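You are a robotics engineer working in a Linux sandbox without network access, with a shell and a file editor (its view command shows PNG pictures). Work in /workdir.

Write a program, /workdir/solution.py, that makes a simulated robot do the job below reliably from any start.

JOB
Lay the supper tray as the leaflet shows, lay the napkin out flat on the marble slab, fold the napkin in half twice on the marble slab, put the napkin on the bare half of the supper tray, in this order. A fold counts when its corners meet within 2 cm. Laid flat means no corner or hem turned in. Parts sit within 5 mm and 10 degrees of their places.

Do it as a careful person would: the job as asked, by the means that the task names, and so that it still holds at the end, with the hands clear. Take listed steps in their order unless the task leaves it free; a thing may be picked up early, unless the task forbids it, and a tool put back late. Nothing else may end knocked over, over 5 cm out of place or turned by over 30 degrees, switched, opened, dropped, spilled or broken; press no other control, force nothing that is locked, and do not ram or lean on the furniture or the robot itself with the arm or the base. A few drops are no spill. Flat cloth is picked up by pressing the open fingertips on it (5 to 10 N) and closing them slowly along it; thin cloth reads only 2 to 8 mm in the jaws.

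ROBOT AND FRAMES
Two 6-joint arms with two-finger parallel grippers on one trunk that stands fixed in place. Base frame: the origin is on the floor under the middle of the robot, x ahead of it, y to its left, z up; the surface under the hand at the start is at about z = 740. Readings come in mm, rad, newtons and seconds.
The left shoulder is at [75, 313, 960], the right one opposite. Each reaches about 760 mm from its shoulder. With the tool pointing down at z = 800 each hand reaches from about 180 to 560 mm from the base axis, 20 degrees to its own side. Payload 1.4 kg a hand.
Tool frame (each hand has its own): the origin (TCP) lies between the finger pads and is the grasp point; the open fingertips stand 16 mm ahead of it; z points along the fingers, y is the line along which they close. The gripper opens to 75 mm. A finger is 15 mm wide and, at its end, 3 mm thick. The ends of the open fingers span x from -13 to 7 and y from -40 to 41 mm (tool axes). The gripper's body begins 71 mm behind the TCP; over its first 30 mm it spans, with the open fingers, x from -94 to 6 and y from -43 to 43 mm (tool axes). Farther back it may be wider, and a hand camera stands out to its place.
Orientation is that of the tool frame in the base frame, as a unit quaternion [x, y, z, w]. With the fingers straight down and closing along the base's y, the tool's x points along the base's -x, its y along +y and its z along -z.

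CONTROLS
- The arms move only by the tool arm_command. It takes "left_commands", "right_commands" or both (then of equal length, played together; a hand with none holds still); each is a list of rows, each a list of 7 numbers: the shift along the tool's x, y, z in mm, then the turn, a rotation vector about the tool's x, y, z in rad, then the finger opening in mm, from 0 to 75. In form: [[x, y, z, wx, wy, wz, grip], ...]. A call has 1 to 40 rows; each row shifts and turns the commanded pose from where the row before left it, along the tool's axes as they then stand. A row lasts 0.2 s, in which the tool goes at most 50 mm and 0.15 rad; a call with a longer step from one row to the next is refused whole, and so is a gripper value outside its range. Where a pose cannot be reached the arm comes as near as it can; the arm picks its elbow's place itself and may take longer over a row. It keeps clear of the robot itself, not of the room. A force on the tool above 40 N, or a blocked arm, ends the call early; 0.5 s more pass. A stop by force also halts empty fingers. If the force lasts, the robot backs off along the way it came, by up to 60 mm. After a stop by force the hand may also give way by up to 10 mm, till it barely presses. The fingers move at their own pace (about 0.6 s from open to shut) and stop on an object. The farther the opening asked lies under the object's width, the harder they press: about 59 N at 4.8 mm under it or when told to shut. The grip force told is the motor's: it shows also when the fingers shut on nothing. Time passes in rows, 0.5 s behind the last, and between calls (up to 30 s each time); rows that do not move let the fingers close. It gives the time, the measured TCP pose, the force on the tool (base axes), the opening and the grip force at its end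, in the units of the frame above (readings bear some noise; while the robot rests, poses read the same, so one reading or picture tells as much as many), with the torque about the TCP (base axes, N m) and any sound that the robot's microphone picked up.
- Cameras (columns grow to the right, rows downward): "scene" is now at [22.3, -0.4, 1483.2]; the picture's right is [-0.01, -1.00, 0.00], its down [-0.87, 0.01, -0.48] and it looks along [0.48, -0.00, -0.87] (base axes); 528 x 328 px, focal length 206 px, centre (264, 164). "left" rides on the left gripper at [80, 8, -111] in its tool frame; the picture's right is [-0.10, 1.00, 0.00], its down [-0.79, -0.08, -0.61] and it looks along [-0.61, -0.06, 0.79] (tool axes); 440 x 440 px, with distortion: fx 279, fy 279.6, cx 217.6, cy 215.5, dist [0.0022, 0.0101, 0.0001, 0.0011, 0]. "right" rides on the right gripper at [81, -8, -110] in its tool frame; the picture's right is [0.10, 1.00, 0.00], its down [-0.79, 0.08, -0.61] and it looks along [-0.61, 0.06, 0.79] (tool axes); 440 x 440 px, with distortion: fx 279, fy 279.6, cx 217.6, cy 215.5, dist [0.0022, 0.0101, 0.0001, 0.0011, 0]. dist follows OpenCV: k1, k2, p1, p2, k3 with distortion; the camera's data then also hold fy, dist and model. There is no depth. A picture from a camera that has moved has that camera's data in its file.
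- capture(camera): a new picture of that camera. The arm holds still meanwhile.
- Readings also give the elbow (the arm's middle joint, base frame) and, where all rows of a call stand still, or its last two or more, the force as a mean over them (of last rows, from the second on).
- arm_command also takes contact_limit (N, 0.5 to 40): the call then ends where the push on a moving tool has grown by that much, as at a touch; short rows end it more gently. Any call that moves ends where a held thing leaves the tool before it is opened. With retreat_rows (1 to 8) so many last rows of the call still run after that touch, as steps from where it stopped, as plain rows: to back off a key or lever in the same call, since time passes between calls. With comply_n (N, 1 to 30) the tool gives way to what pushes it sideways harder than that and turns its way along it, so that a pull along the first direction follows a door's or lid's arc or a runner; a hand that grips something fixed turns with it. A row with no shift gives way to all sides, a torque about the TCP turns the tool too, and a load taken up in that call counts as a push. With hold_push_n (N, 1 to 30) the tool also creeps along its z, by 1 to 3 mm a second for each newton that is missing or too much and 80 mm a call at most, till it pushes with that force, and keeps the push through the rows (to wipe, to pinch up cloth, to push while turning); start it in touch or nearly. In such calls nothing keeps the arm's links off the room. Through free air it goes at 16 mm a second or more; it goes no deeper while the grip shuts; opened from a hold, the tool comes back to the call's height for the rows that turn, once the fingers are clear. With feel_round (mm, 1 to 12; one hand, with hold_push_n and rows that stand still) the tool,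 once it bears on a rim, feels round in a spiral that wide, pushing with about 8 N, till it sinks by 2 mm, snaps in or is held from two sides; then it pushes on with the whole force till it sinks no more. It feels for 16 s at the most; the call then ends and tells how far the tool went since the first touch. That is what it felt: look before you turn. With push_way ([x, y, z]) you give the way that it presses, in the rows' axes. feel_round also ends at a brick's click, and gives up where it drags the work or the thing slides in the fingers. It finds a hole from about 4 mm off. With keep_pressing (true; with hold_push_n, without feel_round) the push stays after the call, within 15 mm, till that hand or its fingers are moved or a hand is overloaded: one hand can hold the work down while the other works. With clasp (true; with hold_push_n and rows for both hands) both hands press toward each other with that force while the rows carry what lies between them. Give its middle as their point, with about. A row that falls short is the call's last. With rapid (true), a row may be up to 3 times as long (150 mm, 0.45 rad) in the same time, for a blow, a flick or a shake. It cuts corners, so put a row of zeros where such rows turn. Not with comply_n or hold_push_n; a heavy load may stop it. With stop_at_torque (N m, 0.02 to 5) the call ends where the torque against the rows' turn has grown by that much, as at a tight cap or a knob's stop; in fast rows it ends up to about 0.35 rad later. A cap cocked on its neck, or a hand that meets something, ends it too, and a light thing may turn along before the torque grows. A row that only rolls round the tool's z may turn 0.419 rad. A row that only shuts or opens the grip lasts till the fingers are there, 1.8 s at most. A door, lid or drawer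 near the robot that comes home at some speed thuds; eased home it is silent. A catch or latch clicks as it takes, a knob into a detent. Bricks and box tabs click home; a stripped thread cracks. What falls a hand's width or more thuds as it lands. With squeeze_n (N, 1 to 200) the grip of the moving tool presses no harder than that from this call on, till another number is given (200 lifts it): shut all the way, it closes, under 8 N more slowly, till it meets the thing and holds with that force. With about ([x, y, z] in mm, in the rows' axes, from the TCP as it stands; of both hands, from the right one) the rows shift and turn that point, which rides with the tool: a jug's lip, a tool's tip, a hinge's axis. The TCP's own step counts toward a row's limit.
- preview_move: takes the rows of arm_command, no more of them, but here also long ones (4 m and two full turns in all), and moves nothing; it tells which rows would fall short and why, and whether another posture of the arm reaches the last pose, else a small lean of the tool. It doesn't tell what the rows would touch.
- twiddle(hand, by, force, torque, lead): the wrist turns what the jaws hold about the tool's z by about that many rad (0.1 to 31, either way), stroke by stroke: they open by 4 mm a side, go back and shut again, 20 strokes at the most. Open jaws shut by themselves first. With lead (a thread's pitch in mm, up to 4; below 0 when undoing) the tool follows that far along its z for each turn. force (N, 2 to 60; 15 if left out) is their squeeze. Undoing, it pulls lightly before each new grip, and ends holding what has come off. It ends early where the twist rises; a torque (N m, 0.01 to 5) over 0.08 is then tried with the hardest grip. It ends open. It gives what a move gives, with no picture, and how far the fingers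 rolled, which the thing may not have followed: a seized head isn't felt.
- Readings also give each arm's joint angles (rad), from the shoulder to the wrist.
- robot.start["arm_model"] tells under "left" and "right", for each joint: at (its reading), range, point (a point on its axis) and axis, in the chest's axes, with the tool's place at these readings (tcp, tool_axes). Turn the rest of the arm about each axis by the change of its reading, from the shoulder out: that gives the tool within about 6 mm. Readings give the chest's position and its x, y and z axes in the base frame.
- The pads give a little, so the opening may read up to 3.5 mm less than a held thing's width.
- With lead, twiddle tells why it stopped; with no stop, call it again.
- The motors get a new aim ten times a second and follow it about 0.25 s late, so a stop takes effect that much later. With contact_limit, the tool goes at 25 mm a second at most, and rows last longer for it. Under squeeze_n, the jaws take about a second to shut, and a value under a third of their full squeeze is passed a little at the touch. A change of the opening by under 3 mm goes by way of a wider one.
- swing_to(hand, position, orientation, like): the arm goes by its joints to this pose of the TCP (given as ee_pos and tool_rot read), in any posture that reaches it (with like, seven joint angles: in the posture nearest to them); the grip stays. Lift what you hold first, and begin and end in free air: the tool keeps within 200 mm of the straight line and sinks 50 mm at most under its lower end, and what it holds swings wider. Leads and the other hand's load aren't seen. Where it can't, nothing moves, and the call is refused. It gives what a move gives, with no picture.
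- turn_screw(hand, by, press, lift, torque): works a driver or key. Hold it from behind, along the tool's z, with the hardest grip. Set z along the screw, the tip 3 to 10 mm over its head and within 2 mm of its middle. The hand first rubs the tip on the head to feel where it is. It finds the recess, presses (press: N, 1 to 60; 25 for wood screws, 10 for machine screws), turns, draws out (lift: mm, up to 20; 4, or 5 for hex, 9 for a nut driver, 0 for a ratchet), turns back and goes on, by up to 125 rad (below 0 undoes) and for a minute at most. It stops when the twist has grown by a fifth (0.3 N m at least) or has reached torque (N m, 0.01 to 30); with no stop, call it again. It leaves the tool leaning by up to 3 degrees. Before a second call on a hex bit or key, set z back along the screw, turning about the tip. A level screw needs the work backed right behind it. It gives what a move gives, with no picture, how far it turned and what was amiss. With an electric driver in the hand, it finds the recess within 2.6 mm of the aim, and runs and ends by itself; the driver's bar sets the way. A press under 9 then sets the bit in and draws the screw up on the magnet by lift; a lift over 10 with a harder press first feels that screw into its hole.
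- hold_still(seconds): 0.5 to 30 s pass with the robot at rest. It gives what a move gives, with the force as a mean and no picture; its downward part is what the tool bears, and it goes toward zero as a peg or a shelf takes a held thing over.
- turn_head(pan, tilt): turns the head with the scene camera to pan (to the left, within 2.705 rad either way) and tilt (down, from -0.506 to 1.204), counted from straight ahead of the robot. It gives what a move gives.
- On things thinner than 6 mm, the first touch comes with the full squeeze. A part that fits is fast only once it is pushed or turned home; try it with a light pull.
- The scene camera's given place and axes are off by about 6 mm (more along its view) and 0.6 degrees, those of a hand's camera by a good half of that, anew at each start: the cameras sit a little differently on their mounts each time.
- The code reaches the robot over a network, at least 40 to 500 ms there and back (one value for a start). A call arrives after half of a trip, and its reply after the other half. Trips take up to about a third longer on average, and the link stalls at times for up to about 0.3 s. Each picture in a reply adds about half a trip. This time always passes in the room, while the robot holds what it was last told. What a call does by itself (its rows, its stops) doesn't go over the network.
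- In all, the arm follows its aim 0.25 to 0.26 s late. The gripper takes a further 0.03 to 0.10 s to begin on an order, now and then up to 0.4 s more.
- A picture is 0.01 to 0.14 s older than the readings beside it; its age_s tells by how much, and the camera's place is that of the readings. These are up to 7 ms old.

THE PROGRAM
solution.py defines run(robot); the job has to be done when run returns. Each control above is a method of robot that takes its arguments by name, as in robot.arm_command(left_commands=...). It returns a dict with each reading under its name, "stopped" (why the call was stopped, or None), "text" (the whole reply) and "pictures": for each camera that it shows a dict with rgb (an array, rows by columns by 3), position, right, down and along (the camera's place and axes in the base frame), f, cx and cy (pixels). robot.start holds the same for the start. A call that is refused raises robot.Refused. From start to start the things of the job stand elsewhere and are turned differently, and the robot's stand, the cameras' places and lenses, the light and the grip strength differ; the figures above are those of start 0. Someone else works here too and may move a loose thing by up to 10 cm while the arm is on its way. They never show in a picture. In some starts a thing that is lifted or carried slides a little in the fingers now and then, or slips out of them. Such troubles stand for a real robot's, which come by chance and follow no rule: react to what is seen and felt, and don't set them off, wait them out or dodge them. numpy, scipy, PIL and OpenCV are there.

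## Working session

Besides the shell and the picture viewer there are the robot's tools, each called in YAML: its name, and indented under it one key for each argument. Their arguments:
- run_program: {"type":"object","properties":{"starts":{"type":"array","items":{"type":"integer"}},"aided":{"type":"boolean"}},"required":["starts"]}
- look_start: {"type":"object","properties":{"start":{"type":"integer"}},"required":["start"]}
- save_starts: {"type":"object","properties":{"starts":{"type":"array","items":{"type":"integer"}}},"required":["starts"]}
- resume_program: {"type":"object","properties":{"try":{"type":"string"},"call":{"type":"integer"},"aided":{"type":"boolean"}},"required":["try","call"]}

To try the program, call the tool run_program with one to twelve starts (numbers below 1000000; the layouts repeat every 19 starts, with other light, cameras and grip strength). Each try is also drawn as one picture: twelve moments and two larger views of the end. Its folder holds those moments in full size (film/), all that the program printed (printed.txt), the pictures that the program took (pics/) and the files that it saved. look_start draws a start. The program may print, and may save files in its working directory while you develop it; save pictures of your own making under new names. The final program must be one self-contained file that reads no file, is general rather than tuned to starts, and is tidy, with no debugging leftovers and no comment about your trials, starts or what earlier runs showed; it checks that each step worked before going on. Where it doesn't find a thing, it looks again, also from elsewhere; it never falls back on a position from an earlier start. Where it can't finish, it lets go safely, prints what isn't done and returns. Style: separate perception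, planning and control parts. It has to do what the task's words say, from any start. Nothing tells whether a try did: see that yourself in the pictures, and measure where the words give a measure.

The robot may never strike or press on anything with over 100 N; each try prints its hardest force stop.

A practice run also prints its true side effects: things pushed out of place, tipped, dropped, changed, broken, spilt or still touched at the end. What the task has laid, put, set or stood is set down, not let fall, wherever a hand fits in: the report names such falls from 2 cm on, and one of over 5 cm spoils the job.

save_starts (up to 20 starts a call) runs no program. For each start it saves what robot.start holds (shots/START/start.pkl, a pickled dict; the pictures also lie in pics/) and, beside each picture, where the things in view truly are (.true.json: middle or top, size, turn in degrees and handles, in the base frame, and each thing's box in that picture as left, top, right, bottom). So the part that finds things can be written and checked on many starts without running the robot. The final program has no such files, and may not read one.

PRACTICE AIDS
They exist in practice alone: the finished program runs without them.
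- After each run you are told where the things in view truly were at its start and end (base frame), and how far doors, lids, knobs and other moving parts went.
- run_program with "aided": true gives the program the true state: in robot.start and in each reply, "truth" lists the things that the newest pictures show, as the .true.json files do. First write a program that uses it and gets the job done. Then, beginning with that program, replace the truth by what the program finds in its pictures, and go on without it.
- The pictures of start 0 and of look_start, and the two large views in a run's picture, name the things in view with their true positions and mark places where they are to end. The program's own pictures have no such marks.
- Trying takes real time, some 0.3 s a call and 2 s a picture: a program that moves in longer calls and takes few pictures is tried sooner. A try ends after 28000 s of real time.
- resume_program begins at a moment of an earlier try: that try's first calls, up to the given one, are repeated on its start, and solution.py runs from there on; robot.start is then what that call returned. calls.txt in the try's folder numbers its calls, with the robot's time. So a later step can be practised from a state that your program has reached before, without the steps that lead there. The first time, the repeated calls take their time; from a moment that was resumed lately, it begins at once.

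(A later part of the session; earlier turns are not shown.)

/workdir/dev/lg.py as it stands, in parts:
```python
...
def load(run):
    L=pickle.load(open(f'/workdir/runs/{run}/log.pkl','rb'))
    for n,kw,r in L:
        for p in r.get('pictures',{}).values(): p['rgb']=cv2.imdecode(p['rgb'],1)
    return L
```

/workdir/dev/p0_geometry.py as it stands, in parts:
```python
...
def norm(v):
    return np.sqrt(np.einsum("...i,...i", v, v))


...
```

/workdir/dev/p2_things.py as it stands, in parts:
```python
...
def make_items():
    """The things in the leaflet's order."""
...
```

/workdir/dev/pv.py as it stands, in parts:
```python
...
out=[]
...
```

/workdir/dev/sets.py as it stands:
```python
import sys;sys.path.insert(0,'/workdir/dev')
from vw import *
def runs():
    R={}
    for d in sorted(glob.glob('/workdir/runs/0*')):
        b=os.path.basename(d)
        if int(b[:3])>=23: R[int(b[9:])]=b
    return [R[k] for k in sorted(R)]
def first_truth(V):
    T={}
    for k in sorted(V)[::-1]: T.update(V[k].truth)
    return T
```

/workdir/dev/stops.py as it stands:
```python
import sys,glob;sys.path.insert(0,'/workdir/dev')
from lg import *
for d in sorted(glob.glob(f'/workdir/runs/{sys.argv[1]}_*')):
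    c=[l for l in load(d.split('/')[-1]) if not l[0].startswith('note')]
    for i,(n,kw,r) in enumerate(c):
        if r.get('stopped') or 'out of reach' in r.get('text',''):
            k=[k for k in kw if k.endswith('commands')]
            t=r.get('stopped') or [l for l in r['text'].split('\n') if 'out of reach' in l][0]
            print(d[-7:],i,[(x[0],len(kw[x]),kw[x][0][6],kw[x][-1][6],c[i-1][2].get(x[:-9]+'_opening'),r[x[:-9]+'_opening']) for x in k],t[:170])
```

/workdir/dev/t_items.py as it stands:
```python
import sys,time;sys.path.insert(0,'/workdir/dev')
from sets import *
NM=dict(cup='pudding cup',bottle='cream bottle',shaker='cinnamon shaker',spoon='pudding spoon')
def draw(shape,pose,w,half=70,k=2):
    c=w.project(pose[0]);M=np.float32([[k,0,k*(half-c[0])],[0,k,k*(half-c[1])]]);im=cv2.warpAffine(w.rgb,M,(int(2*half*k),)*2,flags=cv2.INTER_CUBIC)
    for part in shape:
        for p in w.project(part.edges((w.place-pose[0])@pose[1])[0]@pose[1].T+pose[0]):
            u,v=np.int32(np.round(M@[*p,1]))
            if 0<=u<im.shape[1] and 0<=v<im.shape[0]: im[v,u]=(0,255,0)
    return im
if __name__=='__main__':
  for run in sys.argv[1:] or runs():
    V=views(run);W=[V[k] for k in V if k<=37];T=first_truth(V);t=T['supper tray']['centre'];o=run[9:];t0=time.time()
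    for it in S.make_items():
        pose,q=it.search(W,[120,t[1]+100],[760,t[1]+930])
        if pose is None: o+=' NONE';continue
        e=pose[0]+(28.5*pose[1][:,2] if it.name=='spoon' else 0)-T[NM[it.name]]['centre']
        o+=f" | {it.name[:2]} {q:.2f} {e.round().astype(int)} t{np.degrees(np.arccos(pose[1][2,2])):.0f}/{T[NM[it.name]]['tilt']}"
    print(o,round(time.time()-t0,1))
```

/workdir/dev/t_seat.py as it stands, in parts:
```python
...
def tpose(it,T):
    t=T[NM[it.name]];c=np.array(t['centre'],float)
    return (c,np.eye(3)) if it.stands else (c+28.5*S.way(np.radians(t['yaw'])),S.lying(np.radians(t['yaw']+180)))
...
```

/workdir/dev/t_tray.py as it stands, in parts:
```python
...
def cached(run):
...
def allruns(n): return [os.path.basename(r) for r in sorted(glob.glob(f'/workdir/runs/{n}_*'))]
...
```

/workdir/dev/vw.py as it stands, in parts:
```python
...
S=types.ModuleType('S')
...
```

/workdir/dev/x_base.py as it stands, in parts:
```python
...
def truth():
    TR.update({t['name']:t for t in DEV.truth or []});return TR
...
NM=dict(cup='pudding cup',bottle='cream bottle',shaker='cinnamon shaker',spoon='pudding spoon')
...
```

```bash
cd /workdir && cat runs/032_start11/out.txt | cut -c1-170 | awk '/PLAN shaker/{f=1} f' | head -90
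```

```text
227 PLAN shaker left 52.6 False [ 352.8 -126.9  763.3] [-0. -1.  0.] [-0.3 -0.  -1. ]
229 hover 0.3 err [ 1.2 -2.8  0.3] tilt 90/89
231 shut 28.6 [ 0.3 -0.3 -0.5]
234 held  err [ 1.9 -3.  -1.3] tilt 90/89 [ 1.2  0.5 11.7] -56.0
236 held  err [ 0.9  0.4 -1.4] tilt 90/89 [ 1.3  0.5 11.7] -56.0
238 held  err [-2.  -1.1 -1.5] tilt 90/89 [ 1.5  0.6 11.6] -56.0
246 found shaker 0.36 err [-0.8  0.9 -1.6] tilt 88/89
246 PLAN shaker right 52.6 True [ 525.4 -219.1  776.6] [ 0. -0.  1.] [-0.8 -0.  -0.6]
248 hover 0.2 err [-0.8  2.2 -0.4] tilt 90/89
253 shut 29.0 [ 1.9 -0.9  0.4]
256 held SLID err [ -0.6   0.6 -11. ] tilt 98/89 [ 4.1  0.7 18.8] 40.0
258 seat  seen [-11.   -0.4  70.4] true [-12.1  -7.9  71. ] q 0.39 [ 4.2  0.5 18.9] 40.0
260 seat SLID seen [ 1.5  2.2 16.9] true [ 0.9 -5.9 32. ] q 0.44 [-5.6 -1.5 27.5] 28.0
262 seat  seen [ 0.7 -3.4 11.9] true [-0.1 -7.9 28. ] q 0.53 [-5.5 -1.8 27.6] 28.0
269 seat  seen [ 1.6 -0.3  1.8] true [ 0.9 -4.9 17. ] q 0.48 [-5.6 -1.8 27.5] 28.0
269 down seen [ 1.6 -0.3  1.8] true [ 0.9 -4.9 17. ]
275 found shaker 0.33 err [-1.   1.9  4.1] tilt 93/102
275 PLAN shaker right 40.6 True [ 527.2 -222.4  777.2] [ 0. -0.  1.] [ 0.5 -0.6 -0.6]
277 hover 0.29 err [-3.  -4.5  4.4] tilt 95/102
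282 shut 0.0 [ 1.9 -4.4  7.5]
284 TROUBLE the fingers missed the shaker [None, None]
292 found shaker 0.37 err [-1.6  2.6 -0.1] tilt 97/100
292 TROUBLE the shaker can't be taken where it is [None, None]
300 found shaker 0.39 err [-0.2  2.2 -2.8] tilt 99/100
300 TROUBLE the shaker can't be taken where it is [None, None]
308 found shaker 0.39 err [-2.   2.   0.5] tilt 98/100
308 TROUBLE the shaker can't be taken where it is [None, None]
316 found shaker 0.34 err [-1.5  2.2 -0.5] tilt 98/100
316 TROUBLE the shaker can't be taken where it is [None, None]
324 found shaker 0.37 err [-2.3  2.1  0.1] tilt 98/100
324 TROUBLE the shaker can't be taken where it is [None, None]
332 found shaker 0.38 err [-2.   2.1  0. ] tilt 98/100
332 TROUBLE the shaker can't be taken where it is [None, None]
336 TROUBLE FAILED the shaker is not in its place: the shaker can't be taken where it is
341 found spoon 0.56 err [ 1.2 -2.9  0.6] tilt 88/0
341 PLAN spoon left 34 False [ 355.1 -131.5  753. ] [ 0.7 -0.7  0. ] [-0.3  0.  -1. ]
343 hover 0.51 err [ 1.6 -2.4  0.5] tilt 90/0
347 shut 10.8 [ 0.5 -0.5  0.7]
350 held SLID err [ 2.8 -2.1  4.2] tilt 100/11 [ 5.8 -0.3 17.1] -52.0
352 held  err [ 1.2  0.1 -0.9] tilt 91/2 [ 5.7 -0.5 17.2] -52.0
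354 held  err [-2.6 -0.9 -2. ] tilt 90/1 [ 5.6 -0.4 17.1] -52.0
362 found spoon 0.57 err [-1.2 -2.3  2.4] tilt 89/0
362 PLAN spoon right 34 True [ 464.1 -172.4  762.8] [0. 1. 0.] [ 0.1 -0.  -1. ]
364 hover 0.42 err [-3.6  1.8  0.6] tilt 90/0
369 shut 11.0 [-0.7 -1.5 -2. ]
372 held  err [-2.4  2.9 -1.4] tilt 90/1 [ 1.6 -0.2 10.2] -57.0
374 seat  seen [-6.4 -2.5 70.1] true [-6.8 -2.5 70. ] q 0.47 [ 1.6 -0.1 10.2] -57.0
376 seat  seen [ 2.   0.4 29.8] true [ 1.7 -0.5 29. ] q 0.48 [ 1.7 -0.1 10.2] -57.0
378 seat  seen [ 1.2  0.3 14.6] true [ 1.7 -0.5 14. ] q 0.53 [ 1.6 -0.1 10.1] -57.0
381 seat  seen [ 1.4 -0.2  6.2] true [ 1.7 -0.5  6. ] q 0.50 [ 1.5 -0.1 10.1] -57.0
381 down seen [ 1.4 -0.2  6.2] true [ 1.7 -0.5  6. ]
384 seat  seen [ 0.8 -0.7 11.4] true [ 0.7 -1.5 11. ] q 0.44 [ 1.6 -0.1 10.2] -57.0
389 seat  seen [ 0.5 -0.1  1.1] true [ 0.2 -0.5  1. ] q 0.49 [ 1.5 -0.  10.1] -57.0
389 down seen [ 0.5 -0.1  1.1] true [ 0.2 -0.5  1. ]
395 found spoon 0.57 err [ 0.2 -3.2 -0.8] tilt 88/0
395 seated? spoon seen [ 0.5 -1.8  0.2] true [ 0.7 -0.5 -1. ] [ 1.  57.   0.5]
395 END cup [-0.3  0.8 -0.5] 0 -143.0
395 END bottle [1.8 0.4 0. ] 0 126.0
395 END shaker [-16.1  33.1 -10. ] 100 72.0
395 END spoon [ 0.7 -0.5 -1. ] 0 -90.0
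```

```bash
cd /workdir && cat dev/pv.py dev/lg.py; OMP_NUM_THREADS=1 python3 dev/pv.py 032_start11 4 400 248-270; python3 - <<'E'
import sys; sys.path.insert(0,'dev')
import pickle
L=pickle.load(open('runs/032_start11/log.pkl','rb'))
n=0
for name,kw,r in L:
    if name.startswith('note') or name=='start': continue
    n+=1
    if 246<=n<=272:
        t=[t for t in r.get('truth') or [] if 'shaker' in t['name']]
        print(n,name,r.get('time_s'),r.get('right_opening'),r.get('right_grasp_force'),r.get('stopped'),t and (t[0]['centre'],t[0]['tilt'],t[0]['yaw']), r.get('sound'))
E
```

```text
# pv.py RUN cols size first last : hand pictures of a run -> tmp/a.png
import sys;sys.path.insert(0,'/workdir/dev')
from lg import *
run,cols,size=sys.argv[1],int(sys.argv[2]),int(sys.argv[3])
c=[l for l in load(run) if not l[0].startswith('note')]
sel=[]
for a in sys.argv[4:]:
    lo,hi=(a.split('-')*2)[:2];sel+=range(int(lo),min(int(hi)+1,len(c)))
out=[]
for i in sel or range(1,len(c)):
    if c[i][0]=='capture':
        p=cv2.resize(list(c[i][2]['pictures'].values())[0]['rgb'][:370,35:405],(size,size),interpolation=cv2.INTER_AREA);cv2.putText(p,str(i),(3,14),0,.5,(0,255,0));out.append(p)
while len(out)%cols: out.append(out[0]*0)
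cv2.imwrite('/workdir/tmp/a.png',np.vstack([np.hstack(out[i:i+cols]) for i in range(0,len(out),cols)])[...,::-1])
import pickle,cv2,numpy as np
np.set_printoptions(precision=2,suppress=True,linewidth=170)
def load(run):
    L=pickle.load(open(f'/workdir/runs/{run}/log.pkl','rb'))
    for n,kw,r in L:
        for p in r.get('pictures',{}).values(): p['rgb']=cv2.imdecode(p['rgb'],1)
    return L
246 capture None None None None ([355.0, -131.0, 763.0], 89, 179.0) None
247 arm_command 416.0 53.0 0.0 None ([355.0, -131.0, 763.0], 89, 179.0) None
248 capture None None None None ([355.0, -131.0, 763.0], 89, 179.0) None
249 arm_command 418.7 53.0 0.1 None ([355.0, -131.0, 763.0], 89, 179.0) None
250 arm_command 419.9 53.0 0.1 None ([355.0, -131.0, 763.0], 89, 179.0) None
251 arm_command 421.1 53.0 0.0 None ([355.0, -131.0, 763.0], 89, 179.0) None
252 arm_command 422.3 53.0 0.1 None ([355.0, -131.0, 763.0], 89, 179.0) None
253 arm_command 424.7 29.0 54.3 None ([356.0, -130.0, 763.0], 89, 179.0) None
254 capture None None None None ([356.0, -130.0, 763.0], 89, 179.0) None
255 arm_command 427.2 29.0 54.0 None ([355.0, -131.0, 832.0], 89, 179.0) None
256 capture None None None None ([355.0, -131.0, 832.0], 89, 179.0) None
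257 arm_command 435.6 29.0 53.9 None ([515.0, -231.0, 848.0], 11, 13.0) None
258 capture None None None None ([515.0, -231.0, 848.0], 11, 13.0) None
259 arm_command 438.0 29.0 54.3 None ([528.0, -229.0, 809.0], 11, 13.0) None
260 capture None None None None ([528.0, -229.0, 809.0], 11, 13.0) None
261 arm_command 441.2 29.0 53.5 None ([527.0, -231.0, 805.0], 9, 14.0) None
262 capture None None None None ([527.0, -231.0, 805.0], 9, 14.0) None
263 arm_command 442.5 29.0 53.7 None ([524.0, -228.0, 807.0], 8, 14.0) None
264 arm_command 443.7 29.0 53.9 None ([524.0, -227.0, 808.0], 8, 14.0) None
265 arm_command 444.9 29.0 53.9 None ([525.0, -227.0, 808.0], 8, 14.0) None
266 arm_command 446.1 29.0 54.5 None ([525.0, -227.0, 809.0], 8, 14.0) None
267 arm_command 447.3 29.0 54.0 None ([527.0, -228.0, 809.0], 8, 14.0) None
268 arm_command 449.5 29.0 54.3 None ([528.0, -228.0, 794.0], 8, 14.0) None
269 capture None None None None ([528.0, -228.0, 794.0], 8, 14.0) None
270 arm_command 451.1 41.3 0.1 None ([504.0, -193.0, 768.0], 102, 47.0) None
271 arm_command 453.6 41.3 0.0 None ([504.0, -193.0, 768.0], 102, 47.0) None
272 arm_command 455.7 74.9 0.0 None ([504.0, -193.0, 768.0], 102, 47.0) None
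```

View /workdir/tmp/a.png

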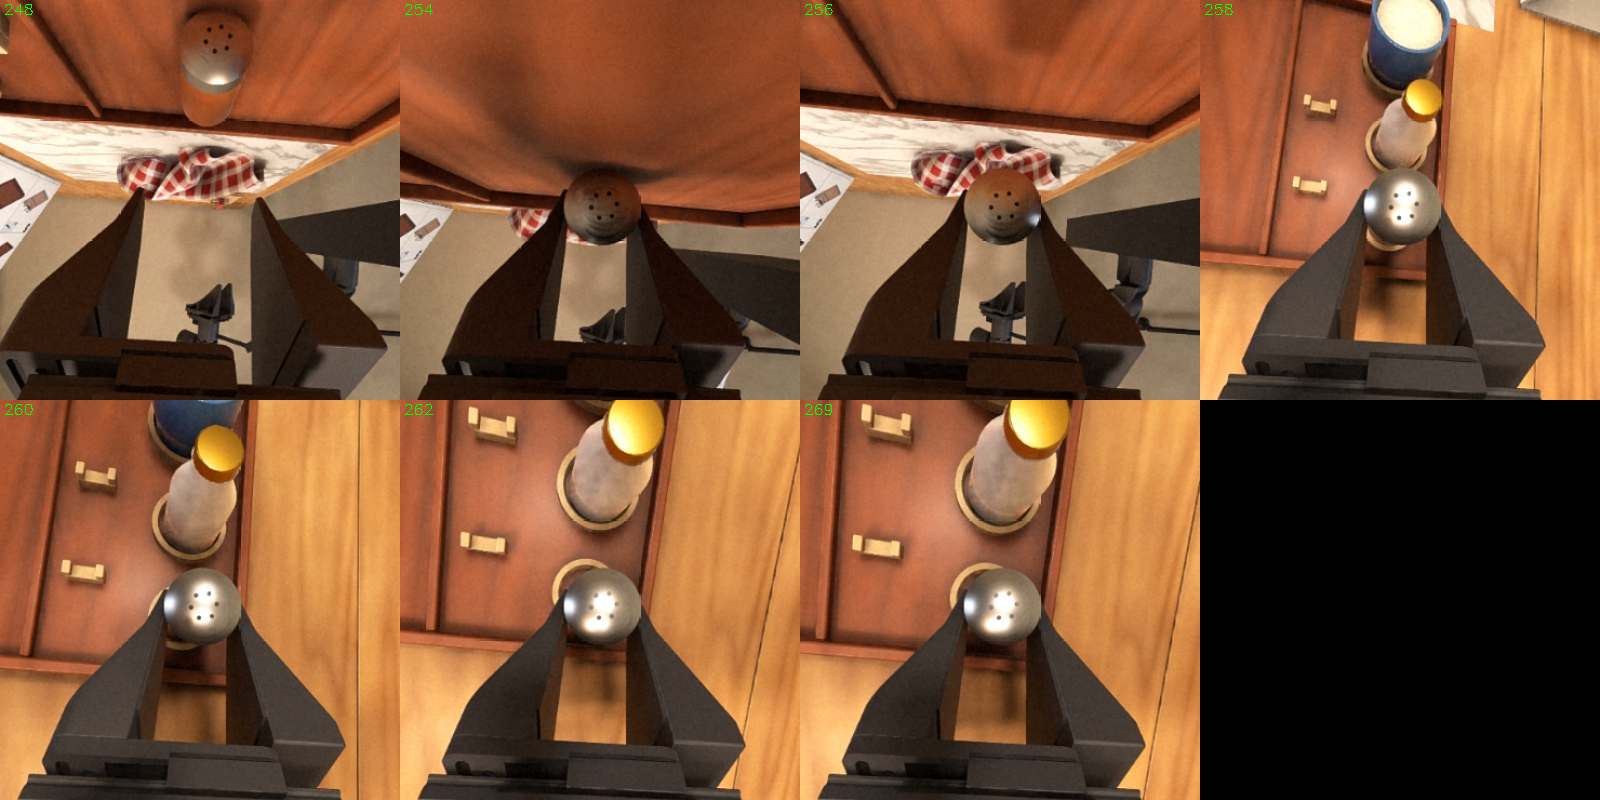

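```bash
cd /workdir && awk '$1>=45 && $1<=150' runs/032_start11/out.txt | grep -v ' down ' | cut -c1-130; echo; awk '$1>=45 && $1<=150' runs/032_start8/out.txt | grep -v ' down '| cut -c1-130
```

```text
47 found cup 0.62 err [-0.9  0.   1. ] tilt 1/0
47 PLAN cup left 75.0 True [523.2 -85.5 773.5] [-0.  0.  1.] [-0.6  0.  -0.8]
49 hover 0.57 err [-1.4 -4.8  0.1] tilt 0/0
54 shut 55.0 [ 0.2 -0.3 -1.9]
57 held  err [-12.6  -8.1  -0. ] tilt 0/0 [12.8 -1.9  1.8] -36.0
59 seat  seen [-4.1 -4.8 69.5] true [ 8.7 -7.2 68.5] q 0.51 [12.6 -2.1  1.8] -36.0
61 seat  seen [ 1.   5.6 26.4] true [13.7  2.8 24.5] q 0.45 [12.8 -2.   1.7] -36.0
63 seat  seen [-2.2 -1.1 17.5] true [11.7 -4.2 15.5] q 0.41 [12.9 -1.9  1.6] -36.0
70 seat  seen [ 1.4 -2.7  9.8] true [14.7 -5.2  8.5] q 0.40 [12.7 -2.1  1.8] -36.0
73 seat  seen [ 2.4  3.5 13.1] true [15.7  0.8 10.5] q 0.42 [12.8 -1.9  1.7] -36.0
80 seat  seen [ 1.  -0.8 10.6] true [14.7 -3.2  8.5] q 0.42 [12.8 -2.1  1.7] -36.0
83 seat  seen [-1.8 -2.8 13.3] true [11.7 -5.2 11.5] q 0.41 [12.7 -2.1  1.8] -36.0
87 seat  seen [-1.9  0.2  9.8] true [11.7 -2.2  8.5] q 0.41 [12.7 -2.1  1.8] -36.0
90 seat  seen [-0.5  2.3 11.4] true [12.7 -0.2  9.5] q 0.43 [12.6 -2.2  1.9] -36.0
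93 seat  seen [2.3 0.3 9.8] true [15.7 -2.2  8.5] q 0.43 [12.7 -2.1  1.8] -36.0
96 seat  seen [ 1.9 -1.7 18.2] true [14.7 -4.2 16.5] q 0.42 [12.8 -1.8  1.7] -36.0
103 seat  seen [ 2.1 -0.2  9.9] true [15.7 -2.2  7.5] q 0.42 [12.8 -2.   1.7] -36.0
106 seat  seen [-0.8  0.3 10.6] true [12.7 -2.2  8.5] q 0.40 [12.6 -2.2  1.9] -36.0
111 seat  seen [ 1.  -3.1 10.4] true [14.7 -5.2  8.5] q 0.41 [12.8 -2.1  1.8] -36.0
114 seat  seen [ 1.3 -2.4 15.6] true [14.7 -5.2 13.5] q 0.41 [12.8 -1.9  1.7] -36.0
119 seat  seen [ 0.4 -2.9  9.5] true [11.7 -3.2  8.5] q 0.36 [12.7 -2.2  1.8] -36.0
122 seat  seen [-5.4  4.3 10. ] true [8.7 1.8 8.5] q 0.42 [13.4 -1.7  1.3] -36.0
126 seat  seen [2.1 1.3 9.6] true [15.7 -1.2  8.5] q 0.41 [12.7 -2.1  1.9] -36.0
130 held SLID err [-3.   4.3  2.9] tilt 7/1 [ 8.3 -1.8  3.1] -41.0
132 held  err [-1.6  5.6  1.4] tilt 0/7 [ 7.6 -1.5  3.8] -41.0
135 TROUBLE the cup doesn't go into its holder [None, None]
145 found cup 0.62 err [ 0.8 -1.4 -1.5] tilt 1/0
145 PLAN cup right 75.0 True [523.2 -85.5 772.7] [ 0. -0.  1.] [-0.3 -0.  -1. ]
148 hover 0.57 err [ 0.7 -4.1 -0.4] tilt 0/0

47 found cup 0.58 err [-3.3  0.2  5. ] tilt 0/0
47 PLAN cup left 75.0 True [ 470.  -130.4  775.4] [0. 0. 1.] [-0.5  0.  -0.9]
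49 hover 0.49 err [-4.4 -1.8  3.8] tilt 0/0
53 shut 54.8 [-0.  -0.5 -0.7]
56 held  err [-13.5  -3.2   3.1] tilt 0/0 [9.8 4.4 7.4] -29.0
58 seat  seen [-4.5 -5.3 75.6] true [  1.7 -17.2  72.5] q 0.58 [9.6 4.4 7.4] -29.0
60 seat  seen [ 3.3 -0.7 33.4] true [  8.7 -12.2  28.5] q 0.53 [9.4 4.5 7.5] -29.0
62 seat  seen [-1.6 -1.  12.5] true [  4.7 -13.2   8.5] q 0.46 [9.4 4.5 7.5] -29.0
66 seat  seen [-0.9 -0.9 12.2] true [  4.7 -12.2   8.5] q 0.48 [9.5 4.4 7.4] -29.0
69 seat  seen [-0.   2.8 14.8] true [ 5.7 -9.2 10.5] q 0.50 [9.4 4.4 7.5] -29.0
74 seat  seen [ 2.6 -2.1 12.4] true [  8.7 -14.2   8.5] q 0.49 [9.3 4.5 7.6] -29.0
77 seat  seen [-2.1 -1.4 12.5] true [  3.7 -13.2   8.5] q 0.44 [9.5 4.6 7.5] -29.0
84 seat  seen [-0.6 -1.  12.2] true [  5.7 -13.2   7.5] q 0.47 [9.6 4.6 7.4] -29.0
87 seat  seen [-0.4 -0.3 16.3] true [  5.7 -12.2  11.5] q 0.48 [9.3 4.6 7.6] -29.0
91 seat  seen [ 0.8 -1.9 12.2] true [  6.7 -14.2   8.5] q 0.49 [9.4 4.5 7.5] -29.0
94 seat  seen [ 0.6 -1.7 14.6] true [  6.7 -14.2  10.5] q 0.48 [9.3 4.6 7.5] -29.0
100 seat  seen [ 0.3  1.  12.5] true [  6.7 -11.2   8.5] q 0.48 [9.5 4.5 7.4] -29.0
103 seat  seen [-1.  -0.8 17.2] true [  5.7 -13.2  12.5] q 0.48 [9.4 4.5 7.5] -29.0
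109 seat  seen [ 0.1 -2.7 12.4] true [  6.7 -15.2   8.5] q 0.47 [9.6 4.6 7.4] -29.0
112 seat  seen [-1.7 -0.5 13.6] true [  4.7 -12.2   9.5] q 0.46 [9.4 4.5 7.5] -29.0
119 seat  seen [-1.3  1.  12.3] true [  4.7 -10.2   8.5] q 0.46 [9.3 4.6 7.5] -29.0
122 seat  seen [-2.4  0.2 12.7] true [  3.7 -12.2   8.5] q 0.45 [9.4 4.4 7.5] -29.0
128 seat  seen [ 1.5 -0.6 12. ] true [  7.7 -12.2   8.5] q 0.49 [9.2 4.5 7.6] -29.0
132 held  err [-9.3 14.2  3.6] tilt 1/1 [9.6 4.4 7.4] -29.0
134 held  err [-7.6 15.5  3.1] tilt 0/1 [9.5 4.6 7.5] -29.0
137 TROUBLE the cup doesn't go into its holder [None, None]
146 found cup 0.46 err [-3.6  3.9  2.6] tilt 3/0
146 PLAN cup right 75.0 True [ 471.3 -132.5  774.3] [ 0. -0.  1.] [-0. -0. -1.]
148 hover 0.51 err [0.6 3.6 0.6] tilt 0/0
150 shut 55.0 [0.1 0.1 1.2]
```

```bash
cd /workdir && awk '$1>=200' runs/032_start16/out.txt | grep -v ' down ' | cut -c1-130; echo; awk '$1>=78 && $1<=100' runs/032_start13/out.txt | cut -c1-130; echo; awk '$1>=90 && $1<=125' runs/032_start3/out.txt | cut -c1-130; python3 dev/stops.py 032 | cut -c1-250
```

```text
200 found spoon 0.52 err [ 0.6 -3.2  1.9] tilt 90/0
200 PLAN spoon left 34 False [ 357.3 -125.5  753. ] [1. 0. 0.] [-0.3 -0.  -1. ]
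202 hover 0.53 err [ 1.  -1.7  1.3] tilt 90/0
207 shut 10.8 [-1.5 -1.4 -0.7]
210 held  err [ 0.4 -2.6  0.9] tilt 90/0 [ 5.7 -0.2 10. ] -56.0
212 held  err [ 0.9 -1.1 -2.2] tilt 83/7 [ 5.7 -0.3 10. ] -56.0
214 held  err [ 1.9 -3.2  0.5] tilt 90/0 [ 5.5 -0.3 10. ] -56.0
227 found spoon 0.56 err [-3.3 -0.1  3.5] tilt 90/0
227 PLAN spoon left 34 False [ 359. -130.  753.] [0.7 0.7 0. ] [ 0.1 -0.  -1. ]
229 hover 0.57 err [ 0.4 -5.9  1.3] tilt 90/0
234 shut 10.8 [2.1 2.1 3. ]
237 held  err [ 1.4 -5.1  0.5] tilt 90/0 [ 1.5 -0.2 15.3] -57.0
239 held  err [5.  0.3 0.7] tilt 90/1 [ 1.6 -0.2 15.3] -57.0
241 held  err [ 0.6 -3.2 -0.1] tilt 90/1 [ 1.5 -0.1 15.2] -57.0
249 found spoon 0.51 err [ 4.5  0.9 -3. ] tilt 86/0
249 PLAN spoon right 34 True [ 468.2 -170.1  763.4] [0. 1. 0.] [-0.1 -0.  -1. ]
251 hover 0.64 err [1.7 1.5 0.1] tilt 90/0
256 shut 10.8 [1.  0.3 1.7]
259 held  err [ 3.2 -0.4 -1.4] tilt 90/0 [-4.5 -1.1 14.5] -57.0
261 seat  seen [ 1.7 -0.8 70.5] true [ 0.2 -0.5 70. ] q 0.55 [-4.6 -1.1 14.5] -57.0
263 seat  seen [-1.6 -1.2 28.9] true [-2.8 -0.5 28. ] q 0.42 [-4.5 -1.1 14.5] -57.0
265 seat  seen [-0.1  0.2 14.3] true [-1.3  0.5 13. ] q 0.45 [-4.6 -1.1 14.5] -57.0
267 seat  seen [-1.1  0.5  6.8] true [-3.3 -0.5  6. ] q 0.45 [-4.6 -1.1 14.5] -57.0
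270 seat  seen [-1.3 -2.6  9.6] true [-2.8 -2.5  8. ] q 0.43 [-4.6 -1.1 14.5] -57.0
275 seat  seen [0.7 1.1 6.7] true [-0.8  0.5  6. ] q 0.44 [-4.7 -1.1 14.5] -57.0
278 seat  seen [ 1.  -0.6 14.7] true [-1.3 -0.5 14. ] q 0.46 [-4.7 -1.2 14.5] -57.0
281 seat  seen [-1.4 -1.1  6.7] true [-3.3 -1.5  6. ] q 0.46 [-4.6 -1.1 14.5] -57.0
284 seat  seen [ 0.2 -0.8 11.7] true [-1.8 -1.5 11. ] q 0.46 [-4.6 -1.2 14.5] -57.0
288 seat  seen [-0.4  2.1  6.5] true [-1.8  1.5  6. ] q 0.46 [-4.7 -1.1 14.5] -57.0
291 seat  seen [ 2.6  0.4 15.5] true [ 0.7  0.5 15. ] q 0.46 [-4.5 -1.1 14.5] -57.0
296 seat  seen [-1.4  0.9  6.4] true [-3.3  0.5  6. ] q 0.46 [-4.6 -1.2 14.5] -57.0
299 seat  seen [-1.2  0.5 11.1] true [-2.8  0.5 11. ] q 0.47 [-4.6 -1.2 14.5] -57.0
303 seat  seen [ 0.1 -1.5  7.2] true [-1.8 -1.5  6. ] q 0.43 [-4.6 -1.1 14.5] -57.0
306 seat  seen [-1.7 -1.7 12.3] true [-3.3 -1.5 11. ] q 0.46 [-4.6 -1.1 14.5] -57.0
312 seat  seen [ 1.4 -1.1  7.3] true [-0.3 -1.5  6. ] q 0.47 [-4.6 -1.1 14.5] -57.0
315 seat  seen [ 1.7  0.5 14.2] true [ 0.2  0.5 13. ] q 0.47 [-4.6 -1.1 14.5] -57.0
319 seat  seen [-0.6  2.8  6.3] true [-2.8  2.5  6. ] q 0.45 [-4.6 -1.1 14.5] -57.0
323 held  err [ 6.  -0.9 -0.2] tilt 90/1 [-4.6 -1.1 14.5] -57.0
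325 held  err [ 6.   0.2 -0.4] tilt 90/1 [-4.6 -1.2 14.5] -57.0
328 TROUBLE the spoon doesn't go into its holder [None, None]
336 found spoon 0.53 err [ 5.  -2.   1.9] tilt 85/4
336 PLAN spoon right 34 True [ 469.5 -169.4  763.4] [-0.  1.  0.] [ 0. -0. -1.]
338 hover 0.51 err [ 3.1 -2.8  1.7] tilt 85/4
343 shut 10.8 [-1.9 -0.8 -0.6]
346 held SLID err [ 1.7  2.7 -3.5] tilt 83/5 [-1.   0.6 16. ] -57.0
348 seat  seen [-1.  -3.  70.9] true [-0.8 -3.5 70. ] q 0.60 [-1.1  0.7 16. ] -57.0
350 seat  seen [-2.   1.4 30.3] true [-1.8  1.5 29. ] q 0.60 [-1.   0.5 16. ] -57.0
352 seat  seen [-1.8 -1.  13.8] true [-1.8 -1.5 13. ] q 0.58 [-1.1  0.5 16. ] -57.0
357 seat  seen [-0.6 -0.2  0.8] true [-0.8 -0.5  0. ] q 0.55 [-1.1  0.5 16. ] -57.0
363 found spoon 0.57 err [ 3.8  7.6 -1.2] tilt 89/0
363 seated? spoon seen [-0.6 -0.6  0.3] true [-0.8 -0.5 -1. ] [ 1.  57.   0.4]
363 END cup [ 0.7  1.8 -0.5] 0 99.0
363 END bottle [-0.2  1.4  0. ] 0 17.0
363 END shaker [-1.1  1.1  0. ] 0 60.0
363 END spoon [-0.8 -0.5 -1. ] 0 -91.0

79 hover 0.41 err [ 0.8 -0.8  0.4] tilt 0/0
84 shut 36.8 [-0.8  1.  -0.4]
87 TROUBLE a hand was stopped [None, None]
98 found bottle 0.43 err [-0.7  1.7  0.1] tilt 0/0
98 PLAN bottle left 60 True [ 477.7 -106.3  785.2] [ 0. -0.  1.] [-0.5  0.  -0.9]
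100 hover 0.41 err [ 1.8 -1.1  0.2] tilt 0/0

96 found bottle 0.43 err [-3.4  0.7 -1.3] tilt 85/90
96 PLAN bottle right 60 True [522.8  -8.9 787.6] [ 0. -0.  1.] [ 0.5 -0.  -0.9]
99 hover 0.57 err [0.1 1.8 0.3] tilt 90/90
102 shut 36.8 [-0.5  0.8  0.3]
105 held  err [-2.2  5.6  0.4] tilt 90/90 [1.4 0.2 8.7] -50.0
109 held  err [-0.9  3.9 -0.2] tilt 4/4 [1.3 0.3 8.7] -50.0
111 held  err [-1.5  5.3 -0.5] tilt 1/1 [1.2 0.2 8.8] -50.0
114 TROUBLE the tray has been moved [None, None]
123 found bottle 0.41 err [-0.3  1.3 -1.8] tilt 0/0
123 PLAN bottle right 60 True [529.6  -1.8 783.3] [ 0. -0.  1.] [-0.4 -0.  -0.9]
start13 86 [('l', 10, 0.0, 0.0, None, 0.0)] stopped in row 10 (left hand): the held thing left the tool; the commanded pose is now the measured one
```

```bash
cd /workdir && cat dev/t_seat.py | head -60; cat dev/t_tray.py | head -50; python3 dev/stops.py 031 | cut -c1-200
```

```text
import sys,re;sys.path.insert(0,'/workdir/dev')
from t_tray import *
def tpose(it,T):
    t=T[NM[it.name]];c=np.array(t['centre'],float)
    return (c,np.eye(3)) if it.stands else (c+28.5*S.way(np.radians(t['yaw'])),S.lying(np.radians(t['yaw']+180)))
def cases(n):
  for run in allruns(n):
    get,K=cached(run);last=0
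    for l in open(f'/workdir/runs/{run}/out.txt'):
        w=l.split()
        if w[1]=='PLAN': name=w[2]
        if w[1]=='held': e=np.array(re.search(r'err \[(.*?)\]',l).group(1).split(),float)
        if w[1]=='seat' and int(w[0])-last>9:
            last=int(w[0]);yield run,last,get(last),name,e
if __name__=='__main__':
  rs=np.random.RandomState(0);R={};ims=[]
  for run,k,v,name,e in cases('031'):
    items=S.make_items();it=[i for i in items if i.name==name][0];T=v.truth;tr=true_tray(T,items);p=tpose(it,T);true=p[0]-tr.seat(it)[0];e=S.fit_shape(tr.shape,tr.pose,[v],[9,9,4,1e-4,1e-4,.01],screens=[it.solid(p)],widths=(20,10,5,2.5,1.2))[0][0]-tr.pose[0]
    oth=[i.solid((tpose(i,T)[0]+e,tpose(i,T)[1])) for i in items if i is not it and NM[i.name] in T]
    fr=S.about(S.UP,S.heading(v.tool[1][:,1])-np.pi/2)
    pose,q=S.fit_shape(it.shape,(p[0]+e,p[1]),[v],[4,4,4,.03,.05,.05 if name=='spoon' else 1e-3],fr,oth,widths=(9,4,2,1.2))
    tp,q2=S.fit_shape(tr.shape,(tr.pose[0]+e+rs.randn(3)*2,tr.pose[1]),[v],[6,6,6,1e-4,1e-4,.01],screens=[it.solid(pose)]+oth,widths=(10,5,2.5,1.2))
    err=pose[0]-tr.seat(it,tp)[0]-true;c=S.unit(S.at_height(v.place-p[0],0));tilt=np.degrees(np.arcsin(-v.tool[1][2,0]))
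    r=[err@c,np.cross(c,err)[2],err[2],q,q2,e[2]];R.setdefault((name,bool(tilt>20)),[]).append(r)
    if S.norm(err[:2])>4.5: print(run,k,name,round(tilt),np.round(r,2),true.round());ims+=[draw(it.shape,pose,v,110,1.4)]
  for k in sorted(R): print(k,len(R[k]),np.median(R[k],0),np.std(R[k],0))
  if ims: save(ims[:8],4)
import sys,re;sys.path.insert(0,'/workdir/dev')
from t_items import *
def cached(run):
    f=f'/workdir/tmp/c_{run}.pkl'
    if not os.path.exists(f):
        V=views(run);L=load(run);c=[l for l in L if not l[0].startswith('note')]
        pickle.dump((c[0][2],{v.model.side:(v.model.errors,v.model.white) for v in V.values()},{k:(v.model.side,c[k][2]['pictures'][v.model.side],v.q,v.opening,v.truth) for k,v in V.items()}),open(f,'wb'))
    st,er,D=pickle.load(open(f,'rb'));M={s:S.ArmModel(st,s) for s in er}
    for s in M: M[s].errors,M[s].white=er[s]
    def get(k):
        s,p,q,o,T=D[k];v=S.View(p,M[s],q,o);v.truth=T;return v
    return get,sorted(D)
def true_tray(T,items):
    t=T['supper tray'];return S.Tray(S.Box(t['centre'],[1,1,1],S.about(S.UP,np.radians(t['yaw']+90))),items)
def allruns(n): return [os.path.basename(r) for r in sorted(glob.glob(f'/workdir/runs/{n}_*'))]
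if __name__=='__main__':
  R=[];ims=[]
  for run in allruns('031'):
    get,K=cached(run);items=S.make_items()
    for k in [k for k in K if k>37][:2]:
        v=get(k);tr=true_tray(v.truth,items);rim=[S.Block('tray',[170,115,11],[0,0,11],step=4)]
        p,q=S.fit_shape(tr.shape+rim,tr.pose,[v],[10,10,8,.02,.02,.03],widths=(12,6,3,2,1.2,1.2))
        r=[(S.fit_shape(sh,p,[v],[3,3,.01,1e-4,1e-4,1e-4],widths=(3,1.5,1.2))[0][0]-p[0])[:2] for sh in [tr.holders[i] for i in items[:3]]+[tr.shape[0:4:2],tr.shape[1:4:2],rim]]
        R.append(np.ravel(r));print(run[9:],v.model.side[0],round(q,2),(p[0]-tr.pose[0]).round(1),np.degrees(S.turn_vector(p[1])).round(1),R[-1].round(1));ims.append(draw(tr.shape+rim,(p[0],p[1]),v,200,1.6))
  print(np.median(R,0));save(ims[:2],2)
  print(v.truth['supper tray'],v.truth['pudding spoon'])
start11 408 [('r', 10, 0.0, 0.0, None, 0.0)] stopped in row 10 (right hand): the held thing left the tool; the commanded pose is now the measured one
_start2 82 [('r', 36, 0.0, 0.0, None, 0.0)] stopped in row 8 (right hand): the held thing left the tool; the commanded pose is now the measured one
_start2 336 [('l', 10, 0.0, 0.0, None, 0.0)] stopped in row 9 (left hand): the held thing left the tool; the commanded pose is now the measured one
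_start8 123 [('l', 12, 75.0, 75.0, 66.8, 74.8)] stopped in row 10 (left hand): the arm was blocked (forearm on something outside); the commanded pose is now the measured one
_start8 125 [('l', 10, 75.0, 75.0, 74.8, 74.8)] stopped in row 3 (left hand): the arm was blocked; the commanded pose is now the measured one
_start8 156 [('l', 21, 22.7, 22.7, None, 22.7)] stopped in row 21 (left hand): the arm was blocked (hand on something outside); the commanded pose is now the measured one
```

```bash
cd /workdir && sed -n 1,60p dev/t_items.py | cut -c1-260; cat > dev/t_hold.py <<'E'
# every held interval: pictures from hover on
import sys,re;sys.path.insert(0,'/workdir/dev')
from t_seat import *
def holds(n):
  for run in allruns(n):
    cur=None
    for l in open(f'/workdir/runs/{run}/out.txt'):
        w=l.split()
        if w[1]=='PLAN':
            if cur and len(cur['k'])>2: yield run,cur
            cur=dict(name=w[2],k=[])
        if w[1]=='hover': cur['k'].append(int(w[0]))
        if w[1]=='shut': cur['k'].append(int(w[0])+1)
        if w[1] in('held','seat'): cur['k'].append(int(w[0]))
    if cur and len(cur['k'])>2: yield run,cur
E
OMP_NUM_THREADS=1 python3 dev/pv.py 032_start11 4 400 49-59
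```

```text
import sys,time;sys.path.insert(0,'/workdir/dev')
from sets import *
NM=dict(cup='pudding cup',bottle='cream bottle',shaker='cinnamon shaker',spoon='pudding spoon')
def draw(shape,pose,w,half=70,k=2):
    c=w.project(pose[0]);M=np.float32([[k,0,k*(half-c[0])],[0,k,k*(half-c[1])]]);im=cv2.warpAffine(w.rgb,M,(int(2*half*k),)*2,flags=cv2.INTER_CUBIC)
    for part in shape:
        for p in w.project(part.edges((w.place-pose[0])@pose[1])[0]@pose[1].T+pose[0]):
            u,v=np.int32(np.round(M@[*p,1]))
            if 0<=u<im.shape[1] and 0<=v<im.shape[0]: im[v,u]=(0,255,0)
    return im
if __name__=='__main__':
  for run in sys.argv[1:] or runs():
    V=views(run);W=[V[k] for k in V if k<=37];T=first_truth(V);t=T['supper tray']['centre'];o=run[9:];t0=time.time()
    for it in S.make_items():
        pose,q=it.search(W,[120,t[1]+100],[760,t[1]+930])
        if pose is None: o+=' NONE';continue
        e=pose[0]+(28.5*pose[1][:,2] if it.name=='spoon' else 0)-T[NM[it.name]]['centre']
        o+=f" | {it.name[:2]} {q:.2f} {e.round().astype(int)} t{np.degrees(np.arccos(pose[1][2,2])):.0f}/{T[NM[it.name]]['tilt']}"
    print(o,round(time.time()-t0,1))
```

View /workdir/tmp/a.png

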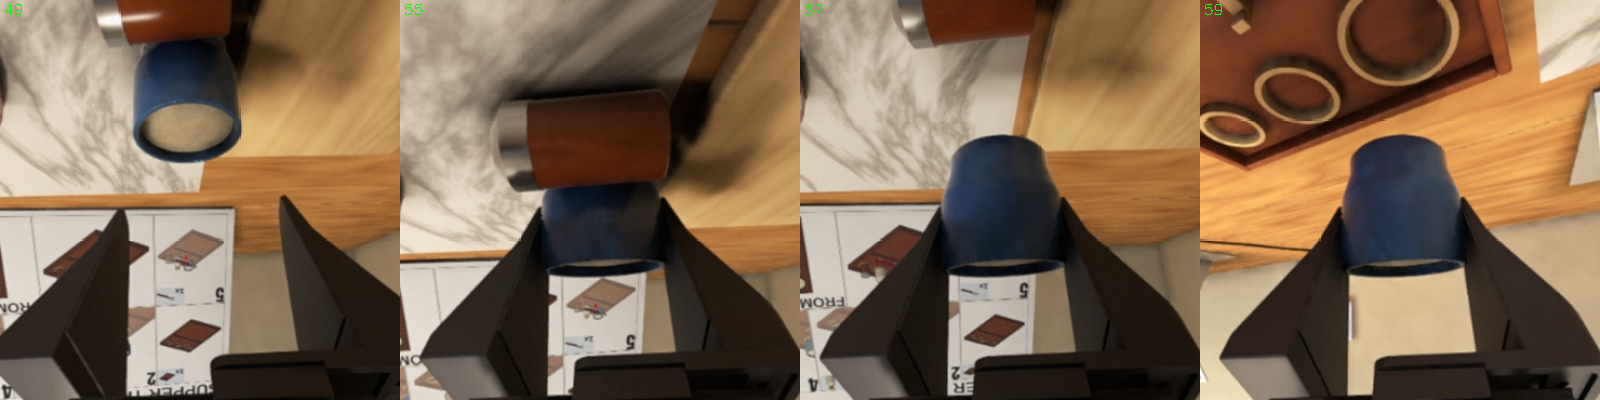

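```bash
cd /workdir && cat dev/sets.py | cut -c1-240; cat > tmp/t1.py <<'E'
import sys;sys.path.insert(0,'/workdir/dev')
from t_hold import *
for n in ('031','032'):
  C={}
  for run,h in holds(n):
    if run not in C: C={run:cached(run)}
    get,K=C[run];it=[i for i in S.make_items() if i.name==h['name']][0]
    out=[]
    for k in h['k'][1:]:
        if k not in K: continue
        v=get(k);p=tpose(it,v.truth);t=v.truth[NM[it.name]]
        out.append(np.r_[k,((p[0]-v.tool[0])@v.tool[1])[[0,2]],(p[0]-v.tool[0])[2]])
    out=np.array(out)
    if len(out)>1:
        d=np.abs(np.diff(out[:,3]))
        if d.max()>3.4: print(run,h['name'],out[:6,0].astype(int),(out[:6,3]-out[0,3]).round(1))
E
OMP_NUM_THREADS=1 timeout 550 python3 tmp/t1.py
```

```text
import sys;sys.path.insert(0,'/workdir/dev')
from vw import *
def runs():
    R={}
    for d in sorted(glob.glob('/workdir/runs/0*')):
        b=os.path.basename(d)
        if int(b[:3])>=23: R[int(b[9:])]=b
    return [R[k] for k in sorted(R)]
def first_truth(V):
    T={}
    for k in sorted(V)[::-1]: T.update(V[k].truth)
    return T
031_start1 bottle [203 205 205 207 207 213] [ 0.  12.1 12.1 11.6 11.6 11.4]
031_start11 bottle [124 126 132] [ 0.   1.3 -4.5]
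031_start11 bottle [186 188 188 190 190 196] [ 0.  -4.3 -4.3 -4.  -4.  -4.4]
031_start11 spoon [325 327 327 329 329 335] [ 0.  10.  10.   9.2  9.2  9. ]
031_start15 bottle [145 147 147 149 149 155] [0.  7.1 7.1 9.3 9.3 9.5]
031_start2 cup [101 103 103 105 105 111] [  0.  -24.3 -24.3 -25.  -25.  -24.5]
031_start2 spoon [280 282 282 284 284 290] [0.  1.  1.  0.2 0.2 7.1]
031_start3 bottle [305 307 311] [0. 4. 6.]
031_start3 bottle [329 331 331 333 333 339] [0.  8.  8.  9.4 9.4 8.7]
031_start8 spoon [140 142 146] [ 0.  -6.1 -0.2]
032_start11 shaker [254 256 258 260 262 269] [ 0.  -1.  -5.8 -4.9 -7.7 -7.8]
032_start11 spoon [348 350 352 354] [  0.  -10.4  -4.2  -3.2]
032_start15 bottle [108 110 112 114 116 123] [ 0.  -1.3  6.5  8.2  9.1  9.4]
032_start16 spoon [208 210 212 214] [ 0.  -1.2  2.5  0.4]
032_start16 spoon [344 346 348 350 352 357] [ 0.  -0.2 -3.7 -3.6 -3.3 -2.7]
032_start2 cup [74 76 78 80 82 87] [  0.   -1.  -10.9 -10.9 -10.9  -9.6]
032_start3 shaker [184 186 188 190 192 197] [ 0.  -0.3 -6.  -5.9 -4.5 -5. ]
032_start9 shaker [162 164 166 168 170 177] [ 0.  -1.1 -5.8 -5.9 -5.3 -5.3]
```

```bash
cd /workdir && cat > tmp/t1.py <<'E'
import sys;sys.path.insert(0,'/workdir/dev')
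from t_hold import *
for n in ('031','032'):
  C={}
  for run,h in holds(n):
    if run not in C: C={run:cached(run)}
    get,K=C[run];it=[i for i in S.make_items() if i.name==h['name']][0]
    out=[]
    for k in sorted(set(h['k'][1:])):
        if k not in K: continue
        v=get(k);t=v.truth[NM[it.name]]
        out.append(np.r_[k,((t['centre']-v.tool[0])@v.tool[1])[[0,2]],t['tilt']])
    out=np.array(out)
    if len(out)>1:
        d=S.norm(np.diff(out[:,1:3],axis=0))
        if d.max()>4.4: print(run,h['name'],out[:5,0].astype(int),(out[:5,1:3]-out[0,1:3]).round().astype(int).ravel(),out[:5,3])
E
OMP_NUM_THREADS=1 timeout 550 python3 tmp/t1.py
```

```text
031_start11 bottle [124 126 132] [ 0  0 -1 -1  1  5] [1. 1. 2.]
031_start15 spoon [267 269 271 276 282] [0 0 6 2 6 1 7 1 8 1] [4. 6. 7. 6. 6.]
031_start15 spoon [305 307 309 315 321] [0 0 7 0 8 1 9 1 9 1] [1. 7. 8. 7. 7.]
031_start15 spoon [364 366 368 374 380] [0 0 8 1 7 1 8 1 8 2] [1. 8. 7. 6. 6.]
031_start15 spoon [403 405 407 413 419] [0 0 7 2 8 1 9 1 7 1] [1. 6. 7. 5. 6.]
031_start15 spoon [462 464 466 472] [ 0  0 -7 -1 -7 -1 -7 -1] [1. 1. 0. 1.]
031_start15 spoon [489 491 493 499 505] [ 0  0 -7 -1 -7 -2 -8 -3 -7 -3] [91. 90. 90. 89. 89.]
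031_start15 spoon [550 552 554 560 566] [ 0  0 -7 -2 -7 -1 -7 -1 -8 -1] [90. 96. 96. 95. 96.]
031_start2 cup [101 103 105 111 119] [ 0  0 -1 13 -1 15 -1 14  0 14] [89.  1.  2.  2.  1.]
031_start2 bottle [171 173 175 181 187] [  0   0 -12   4 -12   4 -11   4 -11   5] [ 1.  0.  3. 18. 25.]
031_start2 shaker [216 218 220 226 231] [  0   0 -13   6 -12   6 -10   6 -13   5] [1. 1. 2. 2. 2.]
031_start2 spoon [280 282 284 290 296] [  0   0 -16   2 -13   2 -12   3 -12   4] [ 0.  2.  1. 11. 17.]
031_start3 bottle [329 331 333 339] [ 0  0  7 -1  6 -1  7 -1] [90.  2.  1.  2.]
031_start8 cup [57 59 61 67 73] [ 0  0 -5  2 -4  2 -5  2 -4  2] [2. 4. 4. 2. 2.]
031_start8 cup [ 98 100 102 108 114] [ 0  0  7  0  6 -1  7  0  6  0] [16.  3.  2.  2.  1.]
031_start8 spoon [140 142 146] [ 0  0 -2  6 -7  2] [1. 3. 3.]
031_start9 cup [55 57 59 65 71] [ 0  0  9 -5  9 -5  9 -4  9 -5] [2. 3. 3. 2. 2.]
031_start9 shaker [243 245 247] [ 0  0 11  0 10  0] [89. 91. 91.]
031_start9 spoon [294 296 302] [ 0  0 10 -1 10 -2] [0. 1. 1.]
031_start9 spoon [321 323 325 331 336] [  0   0 -10   0  -9   0  -8   1 -10  -1] [ 3. 11. 12. 11. 11.]
032_start11 cup [55 57 59 61 63] [0 0 2 2 2 1 1 2 0 2] [0. 0. 0. 1. 0.]
032_start11 spoon [348 350 352 354] [ 0  0  3 10  4  8  3  8] [ 0. 11.  2.  1.]
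032_start15 bottle [86 88 90 92] [ 0  0  0  1 -4  0 -5 -1] [90. 90. 91. 89.]
032_start15 bottle [108 110 112 114 116] [ 0  0 -1  1  3  4  2  3  1  3] [90. 90.  5.  2.  1.]
032_start15 shaker [163 165 167 169 171] [ 0  0 -1  0 -8  0 -6 -1 -5  0] [1. 1. 1. 0. 1.]
032_start15 spoon [216 218 220 222 224] [0 0 0 1 5 0 7 0 6 0] [3. 3. 2. 2. 2.]
032_start16 cup [54 56 58 60] [0 0 0 2 5 2 5 1] [0. 1. 1. 1.]
032_start16 spoon [235 237 239 241] [ 0  0 -2  1  4  1  1  0] [0. 0. 1. 1.]
032_start2 cup [74 76 78 80 82] [ 0  0 -1  1 10  2 10  2 10  2] [90. 90.  5.  4.  4.]
032_start2 bottle [106 108 110 112 114] [  0   0  -1   1 -14   1 -14   2 -15   1] [0. 0. 1. 0. 1.]
032_start2 shaker [139 141 143 145 147] [  0   0  -1   0 -13   3 -13   3 -13   2] [1. 1. 1. 0. 1.]
032_start2 spoon [171 173 175 177] [  0   0  -1   0 -10  -2 -10  -3] [0. 1. 2. 1.]
032_start2 spoon [193 195 197 199 201] [ 0  0 -1  0 12  2 13  2 13  2] [3. 3. 5. 5. 5.]
032_start3 bottle [103 105 109 111] [ 0  0 -2  0  5 -1  5 -3] [90. 90.  4.  1.]
032_start3 shaker [184 186 188 190 192] [ 0  0 -1  0  6 -1  7 -2  5 -2] [89. 89.  2.  1.  1.]
032_start3 spoon [236 238 240 242 244] [ 0  0  0  1  5 -1  5  0  5 -1] [5. 5. 3. 3. 3.]
032_start8 cup [54 56 58 60 62] [ 0  0  0  0 -4  1 -5  1 -6  1] [0. 0. 4. 1. 0.]
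032_start8 shaker [234 236 238 240] [ 0  0  0  2 -5 -1 -4  0] [0. 0. 1. 1.]
032_start8 shaker [253 255 257 259 261] [ 0  0  0  1 -7  1 -8  0 -8 -1] [0. 1. 1. 0. 0.]
032_start8 spoon [286 288 291 293] [ 0  0  0  1 -7  3 -8  2] [0. 0. 1. 1.]
032_start8 spoon [308 310 312 314 316] [  0   0  -2   1 -13   0 -13   0 -12  -1] [0. 0. 0. 1. 0.]
032_start9 cup [55 57 59 61 63] [ 0  0  1  1  9 -6  8 -4  7 -4] [0. 1. 1. 1. 0.]
032_start9 bottle [84 86 88 90] [ 0  0  0  2 11 -3 11 -4] [90. 90. 90. 90.]
032_start9 bottle [106 108 110 112 114] [0 0 1 0 8 1 9 1 7 1] [90. 91.  6.  2.  1.]
032_start9 shaker [140 142 144 146] [ 0  0  1  1 11 -1 10 -2] [89. 89. 90. 89.]
032_start9 shaker [162 164 166 168 170] [ 0  0  2  0 -1  7  0  7  0  7] [89. 89.  8.  9.  8.]
032_start9 shaker [216 218 220 222 224] [ 0  0 -1  0  6 -1  5 -1  4  0] [89. 89.  2.  1.  1.]
032_start9 spoon [247 249 251 253] [ 0  0 -1  0 10 -2  8 -2] [0. 0. 0. 0.]
032_start9 spoon [269 271 273 275 277] [ 0  0  1  1 -8  1 -9  2 -8  2] [3. 3. 5. 5. 5.]
```

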